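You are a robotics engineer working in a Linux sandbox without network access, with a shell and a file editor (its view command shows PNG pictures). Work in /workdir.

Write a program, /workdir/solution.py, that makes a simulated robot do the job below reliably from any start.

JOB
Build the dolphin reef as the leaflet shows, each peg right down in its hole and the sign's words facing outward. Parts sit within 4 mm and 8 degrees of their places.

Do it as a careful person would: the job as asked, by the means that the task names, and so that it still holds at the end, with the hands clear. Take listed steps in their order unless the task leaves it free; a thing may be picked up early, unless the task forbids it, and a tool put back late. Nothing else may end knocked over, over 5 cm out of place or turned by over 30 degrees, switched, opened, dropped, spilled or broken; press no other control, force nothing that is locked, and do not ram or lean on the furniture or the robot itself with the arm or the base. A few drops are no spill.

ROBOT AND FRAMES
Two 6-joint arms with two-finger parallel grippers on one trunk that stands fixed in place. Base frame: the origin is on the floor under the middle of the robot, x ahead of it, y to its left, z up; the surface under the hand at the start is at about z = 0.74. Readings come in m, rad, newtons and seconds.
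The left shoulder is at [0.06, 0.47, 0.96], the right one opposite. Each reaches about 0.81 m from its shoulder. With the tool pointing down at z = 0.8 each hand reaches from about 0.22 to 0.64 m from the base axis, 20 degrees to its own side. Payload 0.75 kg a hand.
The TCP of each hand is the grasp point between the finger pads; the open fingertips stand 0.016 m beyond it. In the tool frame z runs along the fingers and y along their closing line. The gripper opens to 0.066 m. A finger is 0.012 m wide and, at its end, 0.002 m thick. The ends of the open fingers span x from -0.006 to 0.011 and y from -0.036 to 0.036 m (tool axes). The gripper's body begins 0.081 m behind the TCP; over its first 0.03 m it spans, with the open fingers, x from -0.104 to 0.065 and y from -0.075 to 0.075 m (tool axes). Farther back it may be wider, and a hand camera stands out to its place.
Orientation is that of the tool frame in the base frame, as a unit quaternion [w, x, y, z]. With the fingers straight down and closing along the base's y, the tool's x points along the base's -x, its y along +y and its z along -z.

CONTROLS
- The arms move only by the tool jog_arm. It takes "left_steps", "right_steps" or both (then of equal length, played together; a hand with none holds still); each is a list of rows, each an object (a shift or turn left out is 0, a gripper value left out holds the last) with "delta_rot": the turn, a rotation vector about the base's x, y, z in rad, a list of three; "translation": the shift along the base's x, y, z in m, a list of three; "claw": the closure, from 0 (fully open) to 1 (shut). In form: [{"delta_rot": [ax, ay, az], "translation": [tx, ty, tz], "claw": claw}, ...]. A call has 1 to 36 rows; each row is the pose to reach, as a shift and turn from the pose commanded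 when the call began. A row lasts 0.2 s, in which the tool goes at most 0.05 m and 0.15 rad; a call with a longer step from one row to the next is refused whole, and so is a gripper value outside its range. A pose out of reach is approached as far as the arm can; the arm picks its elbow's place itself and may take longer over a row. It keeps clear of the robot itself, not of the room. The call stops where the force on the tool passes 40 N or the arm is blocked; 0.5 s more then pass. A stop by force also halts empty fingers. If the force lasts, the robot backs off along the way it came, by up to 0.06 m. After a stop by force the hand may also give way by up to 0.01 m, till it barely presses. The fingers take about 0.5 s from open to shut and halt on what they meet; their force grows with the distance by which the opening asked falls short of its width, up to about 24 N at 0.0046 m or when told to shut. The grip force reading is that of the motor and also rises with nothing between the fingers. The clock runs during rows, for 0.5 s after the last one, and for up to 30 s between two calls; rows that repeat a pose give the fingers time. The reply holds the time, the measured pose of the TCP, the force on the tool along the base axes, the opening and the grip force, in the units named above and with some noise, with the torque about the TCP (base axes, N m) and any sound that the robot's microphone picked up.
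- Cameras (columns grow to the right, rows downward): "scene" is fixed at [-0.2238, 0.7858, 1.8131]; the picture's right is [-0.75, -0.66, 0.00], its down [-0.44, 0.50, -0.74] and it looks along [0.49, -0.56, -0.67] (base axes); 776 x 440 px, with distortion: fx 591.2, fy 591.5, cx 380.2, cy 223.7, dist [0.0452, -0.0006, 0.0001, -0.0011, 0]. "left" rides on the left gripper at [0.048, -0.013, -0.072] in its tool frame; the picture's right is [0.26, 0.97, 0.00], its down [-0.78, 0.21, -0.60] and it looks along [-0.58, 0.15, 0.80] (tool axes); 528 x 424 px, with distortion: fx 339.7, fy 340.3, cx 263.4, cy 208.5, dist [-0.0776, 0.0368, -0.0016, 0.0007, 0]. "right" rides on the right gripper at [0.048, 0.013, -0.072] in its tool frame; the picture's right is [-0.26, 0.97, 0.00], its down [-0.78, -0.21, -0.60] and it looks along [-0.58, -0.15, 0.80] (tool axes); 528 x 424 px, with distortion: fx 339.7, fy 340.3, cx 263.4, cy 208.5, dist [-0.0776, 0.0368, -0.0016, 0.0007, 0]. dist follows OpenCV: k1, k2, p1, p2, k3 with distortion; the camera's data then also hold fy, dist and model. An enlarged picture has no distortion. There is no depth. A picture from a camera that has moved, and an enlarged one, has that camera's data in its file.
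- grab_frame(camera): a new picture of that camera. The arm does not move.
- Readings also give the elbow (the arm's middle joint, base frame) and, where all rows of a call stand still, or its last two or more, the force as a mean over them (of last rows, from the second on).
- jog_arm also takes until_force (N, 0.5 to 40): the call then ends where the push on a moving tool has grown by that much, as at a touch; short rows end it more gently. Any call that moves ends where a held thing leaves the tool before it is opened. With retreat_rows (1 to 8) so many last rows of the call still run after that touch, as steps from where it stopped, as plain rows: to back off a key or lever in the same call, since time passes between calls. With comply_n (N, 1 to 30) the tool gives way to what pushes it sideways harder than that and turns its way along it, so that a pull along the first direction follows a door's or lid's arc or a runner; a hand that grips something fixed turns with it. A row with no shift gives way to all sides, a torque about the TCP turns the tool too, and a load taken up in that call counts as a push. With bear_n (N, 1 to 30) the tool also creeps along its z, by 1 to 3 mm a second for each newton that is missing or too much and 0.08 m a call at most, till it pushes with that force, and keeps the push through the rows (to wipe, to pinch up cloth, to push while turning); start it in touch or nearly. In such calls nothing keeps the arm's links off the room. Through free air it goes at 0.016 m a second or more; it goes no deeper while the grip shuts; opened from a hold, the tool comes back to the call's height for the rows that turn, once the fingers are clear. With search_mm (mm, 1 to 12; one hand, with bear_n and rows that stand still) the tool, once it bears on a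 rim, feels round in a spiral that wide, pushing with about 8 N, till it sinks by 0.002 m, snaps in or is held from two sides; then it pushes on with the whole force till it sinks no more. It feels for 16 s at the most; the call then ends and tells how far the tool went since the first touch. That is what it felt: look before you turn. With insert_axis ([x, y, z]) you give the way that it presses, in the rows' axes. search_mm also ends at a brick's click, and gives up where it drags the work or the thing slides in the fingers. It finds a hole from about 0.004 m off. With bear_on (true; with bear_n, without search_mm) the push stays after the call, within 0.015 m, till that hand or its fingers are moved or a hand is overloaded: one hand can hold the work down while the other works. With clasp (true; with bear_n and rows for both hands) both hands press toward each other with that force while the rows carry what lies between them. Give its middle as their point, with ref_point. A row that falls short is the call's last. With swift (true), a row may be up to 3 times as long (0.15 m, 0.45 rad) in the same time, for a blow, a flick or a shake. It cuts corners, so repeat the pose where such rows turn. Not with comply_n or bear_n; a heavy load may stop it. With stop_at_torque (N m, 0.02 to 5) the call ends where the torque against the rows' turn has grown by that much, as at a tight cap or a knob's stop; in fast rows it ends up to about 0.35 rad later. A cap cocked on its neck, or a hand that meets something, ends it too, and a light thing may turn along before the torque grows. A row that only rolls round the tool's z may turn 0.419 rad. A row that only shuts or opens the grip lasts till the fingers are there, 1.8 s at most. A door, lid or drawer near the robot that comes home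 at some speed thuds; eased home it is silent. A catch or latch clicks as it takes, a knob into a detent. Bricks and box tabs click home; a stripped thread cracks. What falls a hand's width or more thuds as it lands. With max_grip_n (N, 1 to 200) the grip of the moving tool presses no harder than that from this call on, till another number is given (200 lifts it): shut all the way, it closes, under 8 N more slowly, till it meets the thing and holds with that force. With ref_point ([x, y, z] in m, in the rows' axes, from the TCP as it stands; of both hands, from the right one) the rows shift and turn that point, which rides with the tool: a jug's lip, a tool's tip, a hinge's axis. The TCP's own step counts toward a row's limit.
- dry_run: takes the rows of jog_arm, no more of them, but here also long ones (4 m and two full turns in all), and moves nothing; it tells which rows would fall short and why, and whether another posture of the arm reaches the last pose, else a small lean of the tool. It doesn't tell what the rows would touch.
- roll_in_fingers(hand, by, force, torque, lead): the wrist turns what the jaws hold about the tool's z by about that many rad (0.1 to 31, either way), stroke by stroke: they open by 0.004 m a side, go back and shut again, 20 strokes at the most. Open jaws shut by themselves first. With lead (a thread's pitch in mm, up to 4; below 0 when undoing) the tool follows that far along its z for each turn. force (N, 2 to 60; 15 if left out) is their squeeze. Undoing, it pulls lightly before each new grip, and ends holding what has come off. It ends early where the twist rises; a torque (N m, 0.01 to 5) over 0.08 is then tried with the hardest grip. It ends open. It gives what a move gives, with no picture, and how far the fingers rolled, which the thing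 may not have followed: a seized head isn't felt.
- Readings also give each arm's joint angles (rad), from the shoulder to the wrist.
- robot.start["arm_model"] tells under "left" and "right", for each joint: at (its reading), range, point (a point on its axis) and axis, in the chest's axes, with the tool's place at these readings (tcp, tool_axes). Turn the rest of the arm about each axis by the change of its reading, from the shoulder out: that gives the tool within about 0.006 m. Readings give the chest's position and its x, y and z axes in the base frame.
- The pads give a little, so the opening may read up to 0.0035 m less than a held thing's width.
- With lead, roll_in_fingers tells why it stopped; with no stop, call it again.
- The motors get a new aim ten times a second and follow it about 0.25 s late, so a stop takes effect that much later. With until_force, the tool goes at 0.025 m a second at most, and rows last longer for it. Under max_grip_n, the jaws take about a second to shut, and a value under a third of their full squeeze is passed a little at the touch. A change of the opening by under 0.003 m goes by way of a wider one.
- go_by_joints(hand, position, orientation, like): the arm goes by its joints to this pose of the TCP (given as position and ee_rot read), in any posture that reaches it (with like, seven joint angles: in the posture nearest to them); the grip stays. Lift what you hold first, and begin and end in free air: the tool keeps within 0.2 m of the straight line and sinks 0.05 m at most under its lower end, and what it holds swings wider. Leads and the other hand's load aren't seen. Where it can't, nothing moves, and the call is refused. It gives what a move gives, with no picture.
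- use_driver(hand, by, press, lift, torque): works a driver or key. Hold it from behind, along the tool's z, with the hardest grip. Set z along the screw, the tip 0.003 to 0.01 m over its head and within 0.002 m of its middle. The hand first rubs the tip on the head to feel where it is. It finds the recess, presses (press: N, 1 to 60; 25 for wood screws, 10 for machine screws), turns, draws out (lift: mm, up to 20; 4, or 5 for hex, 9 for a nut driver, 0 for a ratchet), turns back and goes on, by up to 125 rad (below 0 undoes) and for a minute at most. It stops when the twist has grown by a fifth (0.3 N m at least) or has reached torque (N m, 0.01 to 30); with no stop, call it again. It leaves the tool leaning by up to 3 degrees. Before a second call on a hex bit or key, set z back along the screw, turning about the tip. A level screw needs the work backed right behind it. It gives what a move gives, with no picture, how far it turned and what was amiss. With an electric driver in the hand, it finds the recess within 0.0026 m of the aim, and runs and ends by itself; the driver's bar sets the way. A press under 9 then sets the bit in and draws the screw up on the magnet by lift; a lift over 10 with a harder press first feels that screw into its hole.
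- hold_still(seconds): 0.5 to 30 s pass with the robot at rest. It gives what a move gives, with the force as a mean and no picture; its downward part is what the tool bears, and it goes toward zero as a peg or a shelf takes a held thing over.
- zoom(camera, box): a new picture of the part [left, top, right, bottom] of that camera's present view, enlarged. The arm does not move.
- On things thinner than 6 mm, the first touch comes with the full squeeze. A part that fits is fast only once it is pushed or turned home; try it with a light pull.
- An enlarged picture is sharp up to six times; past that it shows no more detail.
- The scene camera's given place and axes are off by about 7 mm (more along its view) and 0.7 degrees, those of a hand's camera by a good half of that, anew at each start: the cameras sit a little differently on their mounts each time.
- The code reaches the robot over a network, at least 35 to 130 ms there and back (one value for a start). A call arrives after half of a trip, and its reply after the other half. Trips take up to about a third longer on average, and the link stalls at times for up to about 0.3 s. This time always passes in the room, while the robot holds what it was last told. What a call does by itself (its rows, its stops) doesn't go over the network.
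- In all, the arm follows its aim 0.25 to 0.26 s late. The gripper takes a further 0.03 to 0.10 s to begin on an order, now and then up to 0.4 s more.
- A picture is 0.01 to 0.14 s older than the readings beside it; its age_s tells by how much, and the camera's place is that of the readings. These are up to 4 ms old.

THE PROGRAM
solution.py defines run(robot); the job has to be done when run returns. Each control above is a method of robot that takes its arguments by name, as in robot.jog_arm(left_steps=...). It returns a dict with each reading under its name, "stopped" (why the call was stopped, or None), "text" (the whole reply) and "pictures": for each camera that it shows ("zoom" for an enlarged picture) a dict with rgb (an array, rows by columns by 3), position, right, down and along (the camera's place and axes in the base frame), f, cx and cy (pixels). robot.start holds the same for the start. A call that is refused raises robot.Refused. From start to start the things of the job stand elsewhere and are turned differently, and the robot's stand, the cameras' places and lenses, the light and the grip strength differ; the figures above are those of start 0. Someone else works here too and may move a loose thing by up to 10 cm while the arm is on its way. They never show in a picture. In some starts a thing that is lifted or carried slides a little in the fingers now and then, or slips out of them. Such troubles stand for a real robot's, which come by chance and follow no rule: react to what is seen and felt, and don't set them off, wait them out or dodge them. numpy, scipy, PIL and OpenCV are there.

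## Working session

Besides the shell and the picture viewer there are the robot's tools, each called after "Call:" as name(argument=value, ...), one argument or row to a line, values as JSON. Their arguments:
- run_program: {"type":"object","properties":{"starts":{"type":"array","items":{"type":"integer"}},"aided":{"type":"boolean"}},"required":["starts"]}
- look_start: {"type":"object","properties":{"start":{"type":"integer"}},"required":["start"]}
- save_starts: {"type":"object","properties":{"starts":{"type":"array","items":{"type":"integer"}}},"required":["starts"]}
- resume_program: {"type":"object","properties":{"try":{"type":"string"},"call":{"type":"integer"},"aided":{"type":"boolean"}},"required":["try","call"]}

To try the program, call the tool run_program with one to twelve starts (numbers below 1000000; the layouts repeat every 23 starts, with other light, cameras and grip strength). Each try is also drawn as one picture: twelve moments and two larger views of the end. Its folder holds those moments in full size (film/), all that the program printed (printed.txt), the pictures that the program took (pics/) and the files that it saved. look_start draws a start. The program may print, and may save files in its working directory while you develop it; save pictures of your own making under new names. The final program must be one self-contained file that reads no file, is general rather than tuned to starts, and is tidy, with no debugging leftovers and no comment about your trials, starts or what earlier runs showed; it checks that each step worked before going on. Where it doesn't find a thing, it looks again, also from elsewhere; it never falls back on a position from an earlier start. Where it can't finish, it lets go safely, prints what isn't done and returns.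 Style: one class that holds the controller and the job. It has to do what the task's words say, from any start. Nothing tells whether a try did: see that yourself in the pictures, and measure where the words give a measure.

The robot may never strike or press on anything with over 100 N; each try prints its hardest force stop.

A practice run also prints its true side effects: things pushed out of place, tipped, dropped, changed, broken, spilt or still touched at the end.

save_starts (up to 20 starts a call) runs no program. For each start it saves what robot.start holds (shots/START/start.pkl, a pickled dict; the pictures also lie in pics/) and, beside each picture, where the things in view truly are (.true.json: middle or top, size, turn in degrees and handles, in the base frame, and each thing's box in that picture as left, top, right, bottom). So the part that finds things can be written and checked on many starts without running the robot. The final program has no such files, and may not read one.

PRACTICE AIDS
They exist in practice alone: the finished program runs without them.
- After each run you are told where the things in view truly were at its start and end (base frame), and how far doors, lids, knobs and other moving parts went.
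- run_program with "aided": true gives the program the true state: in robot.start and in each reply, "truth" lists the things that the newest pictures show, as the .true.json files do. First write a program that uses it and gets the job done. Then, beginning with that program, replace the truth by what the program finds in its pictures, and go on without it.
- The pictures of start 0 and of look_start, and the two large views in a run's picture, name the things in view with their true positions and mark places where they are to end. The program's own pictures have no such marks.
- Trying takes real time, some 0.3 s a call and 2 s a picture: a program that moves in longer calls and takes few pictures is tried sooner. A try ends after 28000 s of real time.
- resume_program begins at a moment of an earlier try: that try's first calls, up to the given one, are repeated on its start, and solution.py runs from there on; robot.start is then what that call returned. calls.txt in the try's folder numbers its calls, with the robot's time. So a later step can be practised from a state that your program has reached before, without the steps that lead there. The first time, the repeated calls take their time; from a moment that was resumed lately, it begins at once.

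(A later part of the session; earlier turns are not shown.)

Call:
run_program(
  starts=[115,118,126,119],
)

```text
start 115: the program ran to its end; ended at 370 s after 207 calls; force stops 0; side effects: none; picture: runs/015_start115/film.png
truly, at the start (base frame, m): orange coral middle [0.449, 0.286, 0.779], turned -87.0 degrees; pink coral middle [0.454, 0.186, 0.774], turned -87.0 degrees; green seaweed middle [0.354, 0.392, 0.781], turned 110.0 degrees; tall wave middle [0.549, 0.425, 0.763], turned -5.0 degrees; medium wave middle [0.684, 0.184, 0.792], turned -84.0 degrees; short wave middle [0.687, 0.404, 0.749], turned -50.0 degrees; pegged turtle middle [0.308, -0.12, 0.759], turned -140.0 degrees; title sign middle [0.401, -0.336, 0.766], turned -96.0 degrees; large leaping dolphin middle [0.57, -0.403, 0.804], turned -96.0 degrees; medium leaping dolphin middle [0.49, -0.344, 0.802], turned -96.0 degrees; small leaping dolphin middle [0.476, -0.473, 0.798], turned -96.0 degrees; reef base middle [0.548, -0.058, 0.761], turned -90.0 degrees; drying board middle [0.537, 0.241, 0.75], turned -87.0 degrees; drying board middle [0.479, -0.403, 0.764], turned -96.0 degrees
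truly, at the end (base frame, m): orange coral middle [0.611, -0.043, 0.801], turned -90.0 degrees; pink coral middle [0.537, -0.173, 0.796], turned -90.0 degrees; green seaweed middle [0.541, 0.075, 0.81], turned -89.0 degrees; tall wave middle [0.549, 0.425, 0.763], turned -5.0 degrees; medium wave middle [0.684, 0.184, 0.792], turned -84.0 degrees; short wave middle [0.687, 0.404, 0.749], turned -50.0 degrees; pegged turtle middle [0.308, -0.12, 0.759], turned -140.0 degrees; title sign middle [0.401, -0.336, 0.766], turned -96.0 degrees; large leaping dolphin middle [0.57, -0.403, 0.804], turned -96.0 degrees; medium leaping dolphin middle [0.49, -0.344, 0.802], turned -96.0 degrees; small leaping dolphin middle [0.476, -0.473, 0.798], turned -96.0 degrees; hammer snout middle [0.459, 0.484, 0.747], turned -84.0 degrees; drying board middle [0.479, -0.403, 0.764], turned -96.0 degrees; side fin middle [0.459, 0.567, 0.748], turned -90.0 degrees; side fin middle [0.464, 0.652, 0.748], turned -90.0 degrees; small back fin middle [0.632, 0.52, 0.772], turned -90.0 degrees
[152] Trouble: the short wave is not where it was expected.
[158] Trouble: the short wave is not where it was expected.
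[164] Trouble: the short wave is not where it was expected.
[170] Trouble: the short wave is not where it was expected.
[176] Trouble: the short wave is not where it was expected.
[182] Trouble: the short wave is not where it was expected.
[188] Trouble: the short wave is not where it was expected.
[194] Trouble: the short wave is not where it was expected.
[200] Trouble: the short wave is not where it was expected.
Not done: short wave, medium wave, tall wave, sign, turtle, small dolphin, medium dolphin, large dolphin.
sea 1 l p1 56s | pincor 8 lr p1 77s | oracor 11 lr p1 83s | showav 11 l p0 11s | showav 12 l p0 4s | showav 11 l p0 5s | showav 11 l p0 5s | showav 12 l p0 5s | showav 12 l p0 5s | showav 11 l p0 5s | showav 12 l p0 5s | showav 12 l p0 4s
real 523 s, cpu 76 s

start 118: the program ran to its end; ended at 761 s after 432 calls; force stops 0; side effects: none; picture: runs/015_start118/film.png
truly, at the start (base frame, m): orange coral middle [0.434, 0.335, 0.779], turned -89.0 degrees; pink coral middle [0.435, 0.235, 0.774], turned -89.0 degrees; green seaweed middle [0.582, 0.457, 0.781], turned 136.0 degrees; tall wave middle [0.628, 0.481, 0.78], turned 91.0 degrees; medium wave middle [0.669, 0.191, 0.792], turned 0.0 degrees; short wave middle [0.688, 0.298, 0.775], turned 122.0 degrees; pegged turtle middle [0.717, -0.271, 0.759], turned -108.0 degrees; title sign middle [0.437, -0.316, 0.766], turned -81.0 degrees; large leaping dolphin middle [0.618, -0.337, 0.804], turned -81.0 degrees; medium leaping dolphin middle [0.526, -0.3, 0.802], turned -81.0 degrees; small leaping dolphin middle [0.546, -0.428, 0.798], turned -81.0 degrees; side fin middle [0.464, 0.702, 0.748], turned -90.0 degrees; side fin middle [0.459, 0.617, 0.748],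 turned -90.0 degrees; hammer snout middle [0.459, 0.535, 0.747], turned -84.0 degrees; hinge pin middle [0.578, 0.676, 0.761], turned -90.0 degrees; shark head middle [0.554, 0.818, 0.761], turned -90.0 degrees
truly, at the end (base frame, m): orange coral middle [0.611, 0.007, 0.801], turned 89.0 degrees; pink coral middle [0.537, -0.123, 0.796], turned -90.0 degrees; tall wave middle [0.604, -0.073, 0.838], turned -91.0 degrees; medium wave middle [0.577, 0.07, 0.822], turned -91.0 degrees; short wave middle [0.537, -0.035, 0.804], turned -89.0 degrees; pegged turtle middle [0.717, -0.271, 0.759], turned -108.0 degrees; title sign middle [0.479, -0.045, 0.788], turned -90.0 degrees; large leaping dolphin middle [0.617, -0.337, 0.804], turned -81.0 degrees; medium leaping dolphin middle [0.526, -0.3, 0.802], turned -81.0 degrees; small leaping dolphin middle [0.545, -0.428, 0.798], turned -81.0 degrees; hammer snout middle [0.459, 0.535, 0.747], turned -84.0 degrees; drying board middle [0.53, -0.36, 0.764], turned -81.0 degrees; side fin middle [0.459, 0.617, 0.748], turned -90.0 degrees; hinge pin middle [0.578, 0.544, 0.761], turned -90.0 degrees; hinge pin middle [0.578, 0.588, 0.761], turned -90.0 degrees; hinge pin middle [0.578, 0.632, 0.761], turned -90.0 degrees
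[53] Trouble: the pink coral is not where it was expected.
[123] Trouble: the orange coral is not where it was expected.
[153] Trouble: the orange coral is not where it was expected.
[379] Trouble: no hand can get the turtle to its hole.
[385] Trouble: no hand can get the turtle to its hole.
[391] Trouble: no hand can get the turtle to its hole.
[397] Trouble: no hand can get the turtle to its hole.
[403] Trouble: no hand can get the turtle to its hole.
[409] Trouble: no hand can get the turtle to its hole.
[415] Trouble: no hand can get the turtle to its hole.
[421] Trouble: no hand can get the turtle to its hole.
[427] Trouble: no hand can get the turtle to its hole.
Not done: turtle, small dolphin, medium dolphin, large dolphin.
sea 1 l p1 49s | pincor 1 r p0 12s | pincor 8 lr p1 113s | oracor 8 r p0 9s | oracor 7 l p0 53s | oracor 7 l p1 63s | showav 11 lr p2 103s | medwav 2 l p1 76s | talwav 9 lr p1 95s | sig 0 r p1 54s | tur 0  p0 14s | tur 0  p0 2s | tur 0  p0 2s | tur 0  p0 2s | tur 0  p0 2s | tur 0  p0 2s | tur 0  p0 1s | tur 0  p0 2s | tur 0  p0 2s
real 1061 s, cpu 116 s

start 126: the program ran to its end; ended at 1177 s after 665 calls; force stops 0; side effects: none; picture: runs/015_start126/film.png
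truly, at the start (base frame, m): orange coral middle [0.399, 0.281, 0.779], turned -89.0 degrees; pink coral middle [0.401, 0.181, 0.774], turned -89.0 degrees; green seaweed middle [0.371, 0.069, 0.781], turned 89.0 degrees; tall wave middle [0.485, 0.404, 0.809], turned 83.0 degrees; medium wave middle [0.661, 0.241, 0.749], turned 105.0 degrees; short wave middle [0.737, 0.278, 0.775], turned -56.0 degrees; pegged turtle middle [0.354, -0.51, 0.757], turned -2.0 degrees; title sign middle [0.379, -0.32, 0.766], turned -91.0 degrees; large leaping dolphin middle [0.553, -0.371, 0.804], turned -91.0 degrees; medium leaping dolphin middle [0.469, -0.32, 0.802], turned -91.0 degrees; small leaping dolphin middle [0.467, -0.449, 0.798], turned -91.0 degrees; drying board middle [0.463, -0.38, 0.764], turned -91.0 degrees; reef base middle [0.548, -0.058, 0.761], turned -90.0 degrees; drying board middle [0.485, 0.233, 0.75], turned -89.0 degrees
truly, at the end (base frame, m): orange coral middle [0.617, -0.049, 0.801], turned -92.0 degrees; pink coral middle [0.539, -0.177, 0.796], turned 88.0 degrees; green seaweed middle [0.55, 0.07, 0.81], turned 88.0 degrees; tall wave middle [0.607, -0.129, 0.838], turned -91.0 degrees; medium wave middle [0.584, 0.014, 0.822], turned -91.0 degrees; short wave middle [0.541, -0.089, 0.804], turned -92.0 degrees; pegged turtle middle [0.506, 0.002, 0.788], turned -92.0 degrees; title sign middle [0.483, -0.097, 0.788], turned -92.0 degrees; large leaping dolphin middle [0.607, -0.119, 0.923], turned -92.0 degrees; medium leaping dolphin middle [0.585, 0.023, 0.888], turned -91.0 degrees; small leaping dolphin middle [0.542, -0.083, 0.85], turned -93.0 degrees; hammer snout middle [0.459, 0.484, 0.747], turned -84.0 degrees; drying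 board middle [0.465, -0.378, 0.764], turned -91.0 degrees; hinge pin middle [0.578, 0.494, 0.761], turned -90.0 degrees; small back fin middle [0.632, 0.52, 0.772], turned -90.0 degrees; peg block middle [0.604, 0.56, 0.753], turned -90.0 degrees
[70] Trouble: the pink coral is not where it was expected.
[103] Trouble: the right arm was stopped: stopped in row 12 (right hand): the held thing left the tool; the commanded pose is now the measured one.
[169] Trouble: the orange coral is not where it was expected.
[343] Trouble: the peg of the short wave does not go into its hole.
The dolphin reef is built.
sea 1 l p1 53s | pincor 1 r p0 13s | pincor 5 r p0 66s | pincor 8 lr p1 102s | oracor 7 r p0 9s | oracor 5 r p1 106s | showav 11 lr p10 161s | showav 0  p3 61s | medwav 14 lr p1 99s | talwav 8 lr p1 100s | sig 1 r p1 52s | tur 3 r p1 79s | smadol 1 r p1 51s | meddol 5 r p1 60s | lardol 0 r p1 47s
real 1654 s, cpu 174 s

start 119: the program ran to its end; ended at 822 s after 453 calls; force stops 0; side effects: none; picture: runs/015_start119/film.png
truly, at the start (base frame, m): orange coral middle [0.464, 0.231, 0.779], turned -88.0 degrees; pink coral middle [0.468, 0.131, 0.774], turned -88.0 degrees; green seaweed middle [0.57, 0.34, 0.781], turned -33.0 degrees; tall wave middle [0.29, 0.075, 0.809], turned 43.0 degrees; medium wave middle [0.396, -0.026, 0.792], turned -122.0 degrees; short wave middle [0.727, 0.293, 0.775], turned -13.0 degrees; pegged turtle middle [0.264, -0.206, 0.759], turned 53.0 degrees; title sign middle [0.482, -0.406, 0.766], turned -90.0 degrees; large leaping dolphin middle [0.657, -0.455, 0.804], turned -90.0 degrees; medium leaping dolphin middle [0.572, -0.405, 0.802], turned -90.0 degrees; small leaping dolphin middle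 [0.571, -0.534, 0.798], turned -90.0 degrees; reef base middle [0.548, -0.108, 0.761], turned -90.0 degrees; drying board middle [0.567, -0.465, 0.764], turned -90.0 degrees; drying board middle [0.551, 0.184, 0.75], turned -88.0 degrees
truly, at the end (base frame, m): orange coral middle [0.611, -0.093, 0.801], turned 90.0 degrees; pink coral middle [0.537, -0.223, 0.796], turned -90.0 degrees; green seaweed middle [0.541, 0.025, 0.81], turned -90.0 degrees; tall wave middle [0.604, -0.173, 0.838], turned -90.0 degrees; medium wave middle [0.577, -0.03, 0.822], turned -90.0 degrees; short wave middle [0.537, -0.135, 0.804], turned -90.0 degrees; pegged turtle middle [0.499, -0.044, 0.788], turned -90.0 degrees; title sign middle [0.479, -0.145, 0.788], turned -90.0 degrees; large leaping dolphin middle [0.604, -0.163, 0.923], turned -90.0 degrees; medium leaping dolphin middle [0.578, -0.022, 0.888], turned -91.0 degrees; small leaping dolphin middle [0.537, -0.128, 0.85], turned -90.0 degrees; hammer snout middle [0.459, 0.434, 0.747], turned -84.0 degrees; hinge pin middle [0.578, 0.488, 0.761], turned -90.0 degrees; hinge pin middle [0.578, 0.444, 0.761], turned -90.0 degrees; drying board middle [0.568, -0.464, 0.764], turned -90.0 degrees; small back fin middle [0.632, 0.47, 0.772], turned -90.0 degrees
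The dolphin reef is built.
sea 2 l p1 60s | pincor 8 lr p1 86s | oracor 9 lr p2 93s | showav 10 lr p1 77s | medwav 5 r p1 62s | talwav 2 r p1 63s | sig 0 r p2 66s | tur 1 r p3 84s | smadol 1 r p1 54s | meddol 1 r p1 66s | lardol 3 r p1 45s
real 1185 s, cpu 116 s
```

```bash
cd /workdir && wc -l src/*.py && cat src/a_geom.py src/b_kit.py
```

```text
  331 src/a_geom.py
   93 src/b_kit.py
  197 src/c_vision.py
  243 src/d_arms.py
  229 src/e_belief.py
  117 src/f_motion.py
  127 src/g_plan.py
  227 src/h_find.py
  283 src/i_job.py
    4 src/z_run.py
 1851 total
import functools
import itertools
from types import SimpleNamespace

import cv2
import numpy as np
from scipy.linalg import block_diag
from scipy.ndimage import map_coordinates
from scipy.sparse.csgraph import dijkstra
from scipy.spatial import ConvexHull
from scipy.spatial.transform import Rotation

MM, DEG = 0.001, np.pi / 180
UP = np.array([0.0, 0.0, 1.0])


# ---------------------------------------------------------------- poses

def turn(axis, angle):
    """Rotation matrices about the axis 0, 1 or 2; the angle may be an array."""
    i, j = (axis + 1) % 3, (axis + 2) % 3
    R = np.zeros(np.shape(angle) + (3, 3))
    R[..., axis, axis] = 1
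    R[..., i, i] = R[..., j, j] = np.cos(angle)
    R[..., j, i], R[..., i, j] = np.sin(angle), -np.sin(angle)
    return R


rx, ry, rz = (functools.partial(turn, axis) for axis in range(3))


def rot(vector):
    return cv2.Rodrigues(np.array(vector, float))[0]


def rotvec(R):
    return Rotation.from_matrix(R).as_rotvec()


def norm(v):
    return np.sqrt(np.square(v).sum(-1))


def unit(v):
    v = np.asarray(v, float)
    return v / (norm(v)[..., None] + 1e-12)


def pose(R, p=(0, 0, 0)):
    T = np.zeros(np.broadcast_shapes(np.shape(R)[:-2], np.shape(p)[:-1]) + (4, 4))
    T[..., :3, :3], T[..., :3, 3], T[..., 3, 3] = R, p, 1
    return T


def shift(x, y, z):
    return pose(np.eye(3), np.stack(np.broadcast_arrays(x, y, z), -1))


def inv(T):
    R = np.swapaxes(T[..., :3, :3], -1, -2)
    return pose(R, -(R @ T[..., :3, 3:])[..., 0])


def apply(T, points):
    """Points carried by a pose; a stack of poses gives a stack of point sets."""
    if T.ndim == 2:
        return np.asarray(points) @ T[:3, :3].T + T[:3, 3]
    return np.asarray(points) @ np.swapaxes(T[..., :3, :3], -1, -2) + T[..., None, :3, 3]


def from_twist(twist):
    """The pose of a twist (shift, rotation vector)."""
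    return pose(rot(twist[3:]), twist[:3])


def to_twist(T):
    return np.concatenate([T[:3, 3], rotvec(T[:3, :3])])


def adjoint(T):
    """Carries a small twist from the frame T into T's parent frame."""
    (x, y, z), R = T[:3, 3], T[:3, :3]
    A = np.zeros((6, 6))
    A[:3, :3] = A[3:, 3:] = R
    A[:3, 3:] = np.array([[0, -z, y], [z, 0, -x], [-y, x, 0]]) @ R
    return A


def pose_steps(start, goal, stride, swing):
    """Evenly spaced poses after the start up to the goal, at most so far and so much turned apart."""
    way, spin = (goal - start)[:3, 3], rotvec(goal[:3, :3] @ start[:3, :3].T)
    count = int(max(norm(way) / stride, norm(spin) / swing)) + 1
    return [pose(rot(s * spin) @ start[:3, :3], start[:3, 3] + s * way) for s in np.arange(1, count + 1) / count]


def ease(count):
    """Shares of a way for so many rows, with a soft start and end."""
    shares = np.arange(1, count + 1) / count
    return shares ** 2 * (3 - 2 * shares)


# ---------------------------------------------------------------- solids

def make_solid(pieces, marks=()):
    """A body of convex pieces (points in mm, paint) and surface marks (polygon, facing, paint)."""
    verts, planes, spans, edges = [], [], [], []
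    for points, paint in pieces:
        points, first = np.asarray(points, float) * MM, len(verts)
        hull = ConvexHull(points)
        for a, (face, beside) in enumerate(zip(hull.simplices, hull.neighbors)):
            for k, b in enumerate(beside):
                na, nb = hull.equations[a, :3], hull.equations[b, :3]
                if a < b and na @ nb < 1 - 1e-9:
                    edges.append((first + face[k - 1], first + face[k - 2], na, nb, na + nb, paint, False))
        planes.append(np.unique(hull.equations.round(7), axis=0))
        spans.append(slice(first, first + len(points)))
        verts.extend(points)
    for polygon, facing, paint in marks:
        polygon, first = np.asarray(polygon, float) * MM, len(verts)
        for a in range(len(polygon)):
            b = (a + 1) % len(polygon)
            out = np.cross(polygon[b] - polygon[a], facing)
            out *= np.sign(out @ (polygon[a] - polygon.mean(0)))
            if norm(out) > 3 * MM:
                edges.append((first + a, first + b, facing, facing, out, paint, True))
        verts.extend(polygon)
    verts = np.array(verts)
    centres = np.array([(verts[s].min(0) + verts[s].max(0)) / 2 for s in spans])
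    centre = (verts.min(0) + verts.max(0)) / 2
    start, end, face_a, face_b, outward, paint, is_mark = map(np.array, zip(*edges))
    return SimpleNamespace(
        verts=verts, planes=planes, spans=spans, centres=centres, centre=centre,
        radii=np.array([norm(verts[s] - c).max() for s, c in zip(spans, centres)]),
        radius=norm(verts - centre).max(), start=start, end=end, face_a=face_a, face_b=face_b,
        outward=outward, paint=paint, is_mark=is_mark, piece_paints=[p for _, p in pieces])


def ray_depths(solid, eye, rays, grow=0.0):
    """How far each unit ray from the eye runs till it enters the solid (inf where it misses)."""
    depth = np.full(len(rays), np.inf)
    offsets = solid.centres - eye
    along = rays @ offsets.T
    reach = solid.radii + 2 * max(grow, 0)
    near = (np.square(offsets).sum(1) - along ** 2 < reach ** 2) & (along > -reach)
    for k in np.flatnonzero(near.any(0)):
        rows, planes = np.flatnonzero(near[:, k]), solid.planes[k]
        slope = rays[rows] @ planes[:, :3].T + 1e-13
        t = (grow - planes[:, 3] - planes[:, :3] @ eye) / slope
        enter = np.where(slope < 0, t, 0).max(1)
        leave = np.where(slope > 0, t, np.inf).min(1)
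        depth[rows] = np.minimum(depth[rows], np.where(enter < leave, enter, np.inf))
    return depth


def outline(solid, eye, spacing):
    """Points of the silhouette and the marks as seen from the eye: place, outward normal, edge."""
    a, b = solid.verts[solid.start], solid.verts[solid.end]
    sight = unit(eye - a)
    front_a, front_b = (solid.face_a * sight).sum(1), (solid.face_b * sight).sum(1)
    edges = np.flatnonzero(np.where(solid.is_mark, front_a > 0.2, front_a * front_b < 0) & (solid.paint != ""))
    lengths = norm(np.cross(b[edges] - a[edges], sight[edges])) * np.where(solid.paint[edges] == "hole", 2.5, 1)
    ends = np.cumsum(lengths)
    stops = np.arange(spacing / 2, lengths.sum(), spacing)
    k = np.minimum(np.searchsorted(ends, stops), len(edges) - 1)
    edge, share = edges[k], 1 - (ends[k] - stops) / lengths[k]
    points = a[edge] + share[:, None] * (b[edge] - a[edge])
    normals = unit(np.cross(b[edge] - a[edge], points - eye))
    normals *= np.sign((normals * solid.outward[edge]).sum(1))[:, None]
    depth = ray_depths(solid, eye, unit(points + 0.25 * MM * normals - eye))
    keep = depth - norm(points - eye) > np.where(solid.is_mark[edge], -2.5 * MM, 12 * MM)
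    return points[keep], normals[keep], edge[keep]


def block(x, y, z, bevel=0.0):
    """Corner points of a box between the given limits, its edges bevelled."""
    limits = np.array([x, y, z], float)
    signs = np.array(list(itertools.product((-1, 1), repeat=3)))
    centre, half = limits.mean(1), np.ptp(limits, axis=1) / 2
    if not bevel:
        return centre + signs * half
    return np.vstack([centre + signs * (half - bevel * (1 - axis)) for axis in np.eye(3)])


def rectangle(x, y, z, length, width):
    return [(x + i * length / 2, y + j * width / 2, z) for i, j in ((-1, -1), (1, -1), (1, 1), (-1, 1))]


def slab(points, inward, half, bevel):
    """Points (x, z) of a plate's outline, drawn out to both of its bevelled faces."""
    rings = [(points, half - bevel), (points + bevel * inward, half)]
    return np.array([[(x, side * y, z) for x, z in ring] for ring, y in rings for side in (-1, 1)])


def peg(length, width):
    return block((-length / 2, length / 2), (-width / 2, width / 2), (-13, 2), 0.8)


def loft(sections, chord, corners=14):
    """Pieces of a tapering body through sections (x, y, z, half chord, half thickness)."""
    sections = np.asarray(sections, float)
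    angles = np.arange(corners) * 2 * np.pi / corners
    rings = []
    for (*centre, a, b), tangent in zip(sections, np.gradient(sections[:, :3], axis=0)):
        across = unit(np.cross(tangent, chord))
        rings.append(centre + a * np.outer(np.cos(angles), unit(chord)) + b * np.outer(np.sin(angles), across))
    return [np.vstack(pair) for pair in zip(rings, rings[1:])]


def both_sides(pieces):
    return pieces + [p * (1, -1, 1) for p in pieces]


def wave_shape(height, back, front, stripe, bevel, socket):
    """A wave between its back and front outlines, with two stripes and a socket on top."""
    sides = []
    for line, turn in ((np.array(back, float), 1), (np.array(front, float), -1)):
        tangent = unit(np.gradient(line, axis=0))
        inward = turn * np.column_stack([tangent[:, 1], -tangent[:, 0]])
        inward[0] = (turn * 0.3, 0)
        sides.append(slab(line, inward, 9, bevel))
    rings = np.concatenate(sides).transpose(1, 0, 2)
    pieces = [(np.vstack(pair), "blue") for pair in zip(rings, rings[1:])] + [(peg(20, 10), "peg")]
    marks = [(rectangle(socket[0], 0, height, socket[1], socket[1]), UP, "hole")]
    line = np.array(stripe, float).reshape(2, -1, 2)
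    for a, b in zip(line[:, :-1].reshape(-1, 2), line[:, 1:].reshape(-1, 2)):
        along = unit(b - a)
        wide, a, b = 0.6 * np.array([along[1], -along[0]]), a + 2 * along, b - 2 * along
        for side in (-1, 1):
            corners = [(x, side * 9.1, z) for x, z in (a - wide, a + wide, b + wide, b - wide)]
            marks.append((corners, np.array([0.0, side, 0.0]), "stripe"))
    return pieces, marks


def plant_shape(paint, foot, bevel, branches):
    """A flat plant: a foot and mirrored branches through points (x, z, radius)."""
    circle = np.array([(np.cos(a), np.sin(a)) for a in np.arange(12) * np.pi / 6])
    pieces = [block((-foot[0], foot[0]), (-6, 6), (0, foot[1]), bevel)]
    for branch in branches:
        discs = [slab((x, z) + r * circle, -circle, 6, bevel).reshape(-1, 3) for x, z, r in branch]
        limbs = [np.vstack(pair) for pair in zip(discs, discs[1:])]
        pieces += limbs + [p * (-1, 1, 1) for p in limbs if branch[-1][0] > 2]
    return [(p, paint) for p in pieces] + [(peg(20, 10), "peg")], []


def dolphin_shape(scale, offset, collar, body, fin, flipper, fluke, chords):
    pieces = loft(body, (0, 1, 0), 20) + loft(fin, (1, 0, 0), 10)
    pieces += both_sides(loft(flipper, (1, *chords[0]), 10) + loft(fluke, (1, *chords[1]), 10))
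    pieces = [scale * p + (offset[0], 0, offset[1]) for p in pieces]
    pieces.append(block((-collar[0], collar[0]), (-collar[1], collar[1]), (0, 12), 0.6))
    return [(p, "dolphin") for p in pieces] + [(peg(8, 8), "peg")], []


def turtle_shape(collar, shell, head, flipper, leg, chords):
    pieces = loft(shell, (0, 1, 0), 20) + loft(head, (0, 1, 0), 12)
    pieces += both_sides(loft(flipper, (1, *chords[0]), 10) + loft(leg, (1, *chords[1]), 10))
    pieces.append(block((-collar[0], collar[0]), (-collar[1], collar[1]), (0, 10), 0.6))
    return [(p, "turtle") for p in pieces] + [(peg(8, 8), "peg")], []


def sign_shape(bevel):
    return [(block((-38, 38), (-4, 4), (0, 26), bevel), "sign"), (peg(40, 6), "peg")], []


def base_shape(rim, bevel, play, holes):
    rim = np.array(rim, float)
    tangent = unit(np.roll(rim, -1, 0) - np.roll(rim, 1, 0))
    inner = rim + bevel * np.column_stack([-tangent[:, 1], tangent[:, 0]])
    levels = ((inner, 0), (rim, -bevel), (rim, bevel - 42), (inner, -42))
    points = [(x, y, z) for ring, z in levels for x, y in ring]
    return [(points, "base")], [(rectangle(x, y, 0, a + play, b + play), UP, "hole") for x, y, a, b in holes]


def board_shape(holes, posts=()):
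    pieces = [(block((-100, 100), (-115, 115), (-20, 0), 0.5), "board")]
    pieces += [(block((x - 10, x + 10), (y - 9, y + 9), (-1, 28), 0.5), "") for x, y in posts]
    return pieces, [(rectangle(x, y, 0, a + 1, b + 1), UP, "hole") for x, y, a, b in holes]


def finger_shape(side):
    """A finger in the tool's axes, with the inner face of its tip at y = 0."""
    def rings(*levels):
        return [(x, side * y, z) for z, xs, ys in levels for x in xs for y in ys]
    middle, root = (-28, (-16.4, 18.4), (4.4, 20.9)), (-44, (-22.3, 23), (6, 28))
    return [(rings((16, (-0.5, 9.45), (0, 1.7)), middle), "black"), (rings(middle, root), ""),
            (rings(root, (-47, (-24, 28), (6, 29)), (-58, (-28, 31), (7, 29)), (-81, (-22, 27), (7, 29))), "")], []


def distance_field(solid):
    """The distance to a solid on a grid around it."""
    cell = max(2.5 * MM, solid.radius / 36)
    low, high = solid.verts.min(0) - 6 * cell, solid.verts.max(0) + 7 * cell
    grid = np.stack(np.meshgrid(*(np.arange(a, b, cell) for a, b in zip(low, high)), indexing="ij"))
    points, values = grid.reshape(3, -1).astype(np.float32), np.inf
    compass = unit([way for way in itertools.product((-1, 0, 1), repeat=3) if any(way)])
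    for span, planes in zip(solid.spans, solid.planes):
        ways = np.float32(np.vstack([compass, planes[:, :3]]))
        values = np.minimum(values, (ways @ points - np.float32(ways @ solid.verts[span].T).max(1)[:, None]).max(0))
    return SimpleNamespace(low=low, cell=cell, values=values.reshape(grid.shape[1:]))


def distances(field, points):
    cells = (points.reshape(-1, 3) - field.low) / field.cell
    inside = np.clip(cells, 0, np.array(field.values.shape) - 1)
    near, beyond = map_coordinates(field.values, inside.T, order=1), norm(cells - inside) * field.cell
    far = np.sqrt(near ** 2 + beyond ** 2 + 12 * field.cell * beyond)
    return np.where(beyond > 0, far, near).reshape(points.shape[:-1])


def spread_points(points, count):
    """So many of the points, as far from each other as may be."""
    chosen, gaps = [], norm(points - points.mean(0))
    for _ in range(count):
        chosen.append(points[gaps.argmax()])
        gaps = np.minimum(gaps, norm(points - chosen[-1]))
    return np.array(chosen)


def rest_turns(solid, field):
    """The orientations in which a solid can rest on a level surface."""
    mass, hull, turns = field.low + field.cell * np.argwhere(field.values < 0).mean(0), ConvexHull(solid.verts), []
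    for face in np.argsort(-hull.equations @ np.r_[mass, 1]):
        down = hull.equations[face, :3]
        shares = np.linalg.lstsq((solid.verts[hull.simplices[face]] - mass).T, down, rcond=None)[0]
        if shares.min() >= 0 and all(-R[2] @ down < np.cos(15 * DEG) for R in turns):
            turns.append(Rotation.align_vectors([-UP], [down])[0].as_matrix())
    return turns


def resting(solid, R, spot):
    """The pose in which a solid, turned so, has its middle over a spot and its lowest point level with it."""
    return pose(R, spot - np.r_[R[:2] @ solid.centre, (solid.verts @ R[2]).min()])


# ---------------------------------------------------------------- the kit, in mm
# A part's frame lies where its peg meets its body: x along the part, y through it, z up.

# The leaflet, in its order: what each part stands on, where, and the size of its peg.
LEAFLET = {
    "seaweed": ("base", (-132.9, -7.6, 0), (20, 10)),
    "pink coral": ("base", (115.3, -11.3, 0), (20, 10)),
    "orange coral": ("base", (-15, 62.6, 0), (20, 10)),
    "short wave": ("base", (27.2, -11.4, 0), (20, 10)),
    "medium wave": ("base", (-77.9, 28.5, 0), (20, 10)),
    "tall wave": ("base", (65.1, 55.7, 0), (20, 10)),
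    "sign": ("base", (37.4, -69.4, 0), (40, 6)),
    "turtle": ("base", (-64.7, -49.5, 0), (8, 8)),
    "small dolphin": ("short wave", (0.3, 0, 58), (8, 8)),
    "medium dolphin": ("medium wave", (0.2, 0, 92), (8, 8)),
    "large dolphin": ("tall wave", (0.6, 0, 125), (8, 8)),
}
DOLPHIN = dict(
    collar=(6.1, 6),
    body=[(-55.1, 0, -8.2, 2.4, 0.4), (-43.3, 0, -0.8, 3.6, 4), (-37.1, 0, 3.4, 4.9, 5.6), (-25.7, 0, 10.4, 8.2, 9),
          (-16.4, 0, 14.3, 9.9, 10.6), (-5, 0, 18, 11.2, 12.6), (3.9, 0, 20.6, 12, 13), (12, 0, 23.2, 11.5, 12.1),
          (22.1, 0, 24.4, 10.3, 11.4), (28.6, 0, 25.4, 8.7, 9.7), (30.5, 0, 25.2, 7.7, 8.6),
          (37.9, 0, 24.9, 3.8, 3.1), (45.6, 0, 26.1, 1.5, 1.6)],
    fin=[(-4.7, 0, 29, 11.4, 2.9), (-12.7, 0, 36.3, 6.1, 1.9), (-18.5, 0, 38.8, 3.6, 1.5),
         (-22.2, 0, 39.7, 1.7, 1.2)],
    flipper=[(15.3, 7.9, 16.1, 6, 3.3), (10.5, 16.5, 10.6, 4.3, 1.9), (4, 23.9, 4.8, 0.5, 0.9)],
    fluke=[(-48.8, -0.5, -5.2, 6.2, 2.6), (-52.9, 8.3, -7.7, 4.4, 2.2), (-56.7, 13.8, -9.5, 2.4, 1.7),
           (-61.1, 18.5, -11.3, 0.6, 0.7)], chords=[(0.21, 0.36), (0.32, 0.39)])
SHAPES = {
    "seaweed": plant_shape(
        paint="green", foot=(13.9, 6.5), bevel=1,
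        branches=[[(0, 4.3, 3.5), (0, 66, 3.5)], [(-0.3, 5.6, 3.4), (10, 19.6, 3.4), (9, 33.5, 3.5),
                  (15, 49.8, 3.6)]]),
    "pink coral": plant_shape(
        paint="pink", foot=(14, 6.9), bevel=0.3,
        branches=[[(-0.1, 5, 3.9), (0, 37, 4)], [(2.2, 8.9, 4), (12, 34, 4)], [(4.2, 8.8, 3.8), (14.3, 16.4, 4.1),
                  (21.1, 25.1, 3.9)]]),
    "orange coral": plant_shape(
        paint="orange", foot=(14, 6.7), bevel=0.5,
        branches=[[(-0.1, 5, 3.8), (0, 48, 3.8)], [(0.3, 9.3, 2.4), (13.7, 20.9, 4.3), (24.8, 25.5, 2.9),
                  (27.1, 35.9, 3.8)], [(13, 19.8, 3.8), (16, 42, 3.8)]]),
    "short wave": wave_shape(
        height=58,
        back=[(-28.1, 0), (-22.3, 6.1), (-17.5, 14.6), (-15, 23.8), (-14.3, 32), (-14.9, 45.9), (-13.4, 51.1),
              (-7.8, 57.8), (7.7, 57.7), (16.7, 56.7), (23.6, 54.1), (26.7, 50.6), (29.7, 42.7), (28.8, 38.1)],
        front=[(24.2, 0), (16.3, 4.4), (10.8, 12.6), (9.4, 22.6), (11, 31.4), (13.5, 35.9), (15.6, 37.9), (17.6, 39),
               (18.6, 38.9), (19.5, 38.9), (21.3, 37.7), (22.4, 35.3), (24.4, 34), (26.2, 34.7)],
        stripe=[(-18.9, 2.6), (-9.8, 14.2), (-4.7, 42.7), (9.5, 50.9), (-11.8, 2.6), (-2.9, 13.9), (1.8, 38.8),
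                (16.5, 46.8)], bevel=1.3, socket=(0.27, 8.4)),
    "medium wave": wave_shape(
        height=92,
        back=[(-28, 0), (-21.6, 10.7), (-17.2, 24), (-14.5, 41.9), (-14.3, 58.4), (-15, 76), (-13, 85.3),
              (-7.7, 91.8), (9.2, 91.7), (17.8, 90.4), (23.5, 88.1), (27.8, 82.8), (29.8, 74.7), (27.7, 69.8)],
        front=[(24.5, 0), (15.7, 10.6), (11.4, 23.2), (9.6, 41), (10.6, 59.4), (12.9, 68.4), (15.3, 71.7),
               (17.3, 72.7), (17.8, 72.8), (19.8, 72.8), (22, 70.7), (21.9, 70), (23.6, 68.2), (25.3, 68.2)],
        stripe=[(-19, 2.2), (-9.5, 23.2), (-4.4, 76.9), (9.4, 85), (-11.9, 2.2), (-2.6, 22.8), (2.5, 73.2),
                (16.4, 80.9)], bevel=1.3, socket=(0.24, 8.38)),
    "tall wave": wave_shape(
        height=125,
        back=[(-27.8, 0), (-21, 15.7), (-17.1, 32), (-14.7, 51.5), (-14, 74.7), (-14.7, 96.9), (-14.2, 112.1),
              (-12.1, 119.5), (-7.3, 124.9), (9.3, 124.8), (20.1, 123.2), (25.6, 119.6), (27.6, 116.3), (30, 110.3),
              (29, 104.7)],
        front=[(24.7, 0), (16.4, 15.4), (11.9, 33.6), (10, 56.1), (10.1, 77.7), (11.9, 97.4), (14.2, 103.1),
               (15.6, 104.3), (16.7, 105.3), (19.5, 105.8), (20.8, 105.3), (22.4, 103.2), (23.7, 101.4), (25, 101),
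               (26.6, 101.6)],
        stripe=[(-18.7, 1.9), (-9.1, 32.1), (-4.2, 109.9), (9.5, 117.9), (-11.6, 1.9), (-2.2, 31.6), (2.8, 106.3),
                (16.5, 113.8)], bevel=1.3, socket=(0.57, 8.45)),
    "sign": sign_shape(bevel=1.2),
    "turtle": turtle_shape(
        collar=(6, 6.1),
        shell=[(-25.8, 0, 11.5, 2.3, 1.9), (-23.1, 0, 12.6, 6.7, 3.6), (-18.3, 0, 13.5, 11.9, 5.8),
               (-8.7, 0, 14.7, 16.6, 8.6), (-1.8, 0, 14.9, 17.9, 9.8), (5.8, 0, 14.8, 16.9, 9.2),
               (14.7, 0, 14.4, 13.8, 6.5), (18.8, 0, 14.6, 7.4, 4.8), (20.3, 0, 15, 5.1, 3.9)],
        head=[(18.6, 0, 14.2, 5.1, 4.5), (23.4, 0, 14, 4.3, 3.7), (29.7, 0, 15.9, 5.2, 4.4), (33.1, 0, 16.4, 3.5, 3),
              (34.3, 0, 16.3, 1.7, 1.8)],
        flipper=[(14.6, 10.4, 11.5, 4.7, 3.3), (16.7, 20, 10.2, 4.2, 2.6), (16.1, 25.5, 9.2, 4.1, 2.2),
                 (12.4, 29.5, 8.3, 2.8, 1.7), (5.2, 34, 7, 0.5, 0.8)],
        leg=[(-17.3, 10.3, 10.7, 5.2, 2.9), (-23.4, 15.7, 8.8, 5, 2), (-30.4, 16.8, 7, 1.1, 1)],
        chords=[(0.04, 0.01), (0.26, 0.09)]),
    "small dolphin": dolphin_shape(0.772, (0.1, 1.7), **DOLPHIN),
    "medium dolphin": dolphin_shape(1, (0, 0), **DOLPHIN),
    "large dolphin": dolphin_shape(1.257, (-0.1, -1.9), **DOLPHIN),
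    "base": base_shape(
        rim=[(168.7, 21.8), (161.4, 48), (142.7, 70.3), (112, 86.5), (74.5, 95.1), (33.1, 98.4), (-38.7, 99.4),
             (-80.4, 96.2), (-118.6, 86.6), (-147.8, 69.1), (-162.8, 46.4), (-167.8, 23), (-167.4, -20.1),
             (-162.6, -45.3), (-148.2, -68.7), (-119.5, -87.2), (-81.6, -97.5), (-37.8, -101), (29.3, -98.1),
             (72.6, -92.6), (108.6, -82.1), (137.6, -65.2), (155.7, -43.7), (165.7, -17.3)], bevel=2.4, play=0.32,
        holes=[(*at[:2], *size) for on, at, size in LEAFLET.values() if on == "base"]),
    "coral board": board_shape([(x, y, 20, 10) for x in (-50, 50) for y in (-85, 0, 85)]),
    "dolphin board": board_shape([(-58, -85, 40, 6), (58, -85, 8, 8)], posts=[(0, 90), (-52, 5), (76, 5)]),
}
```

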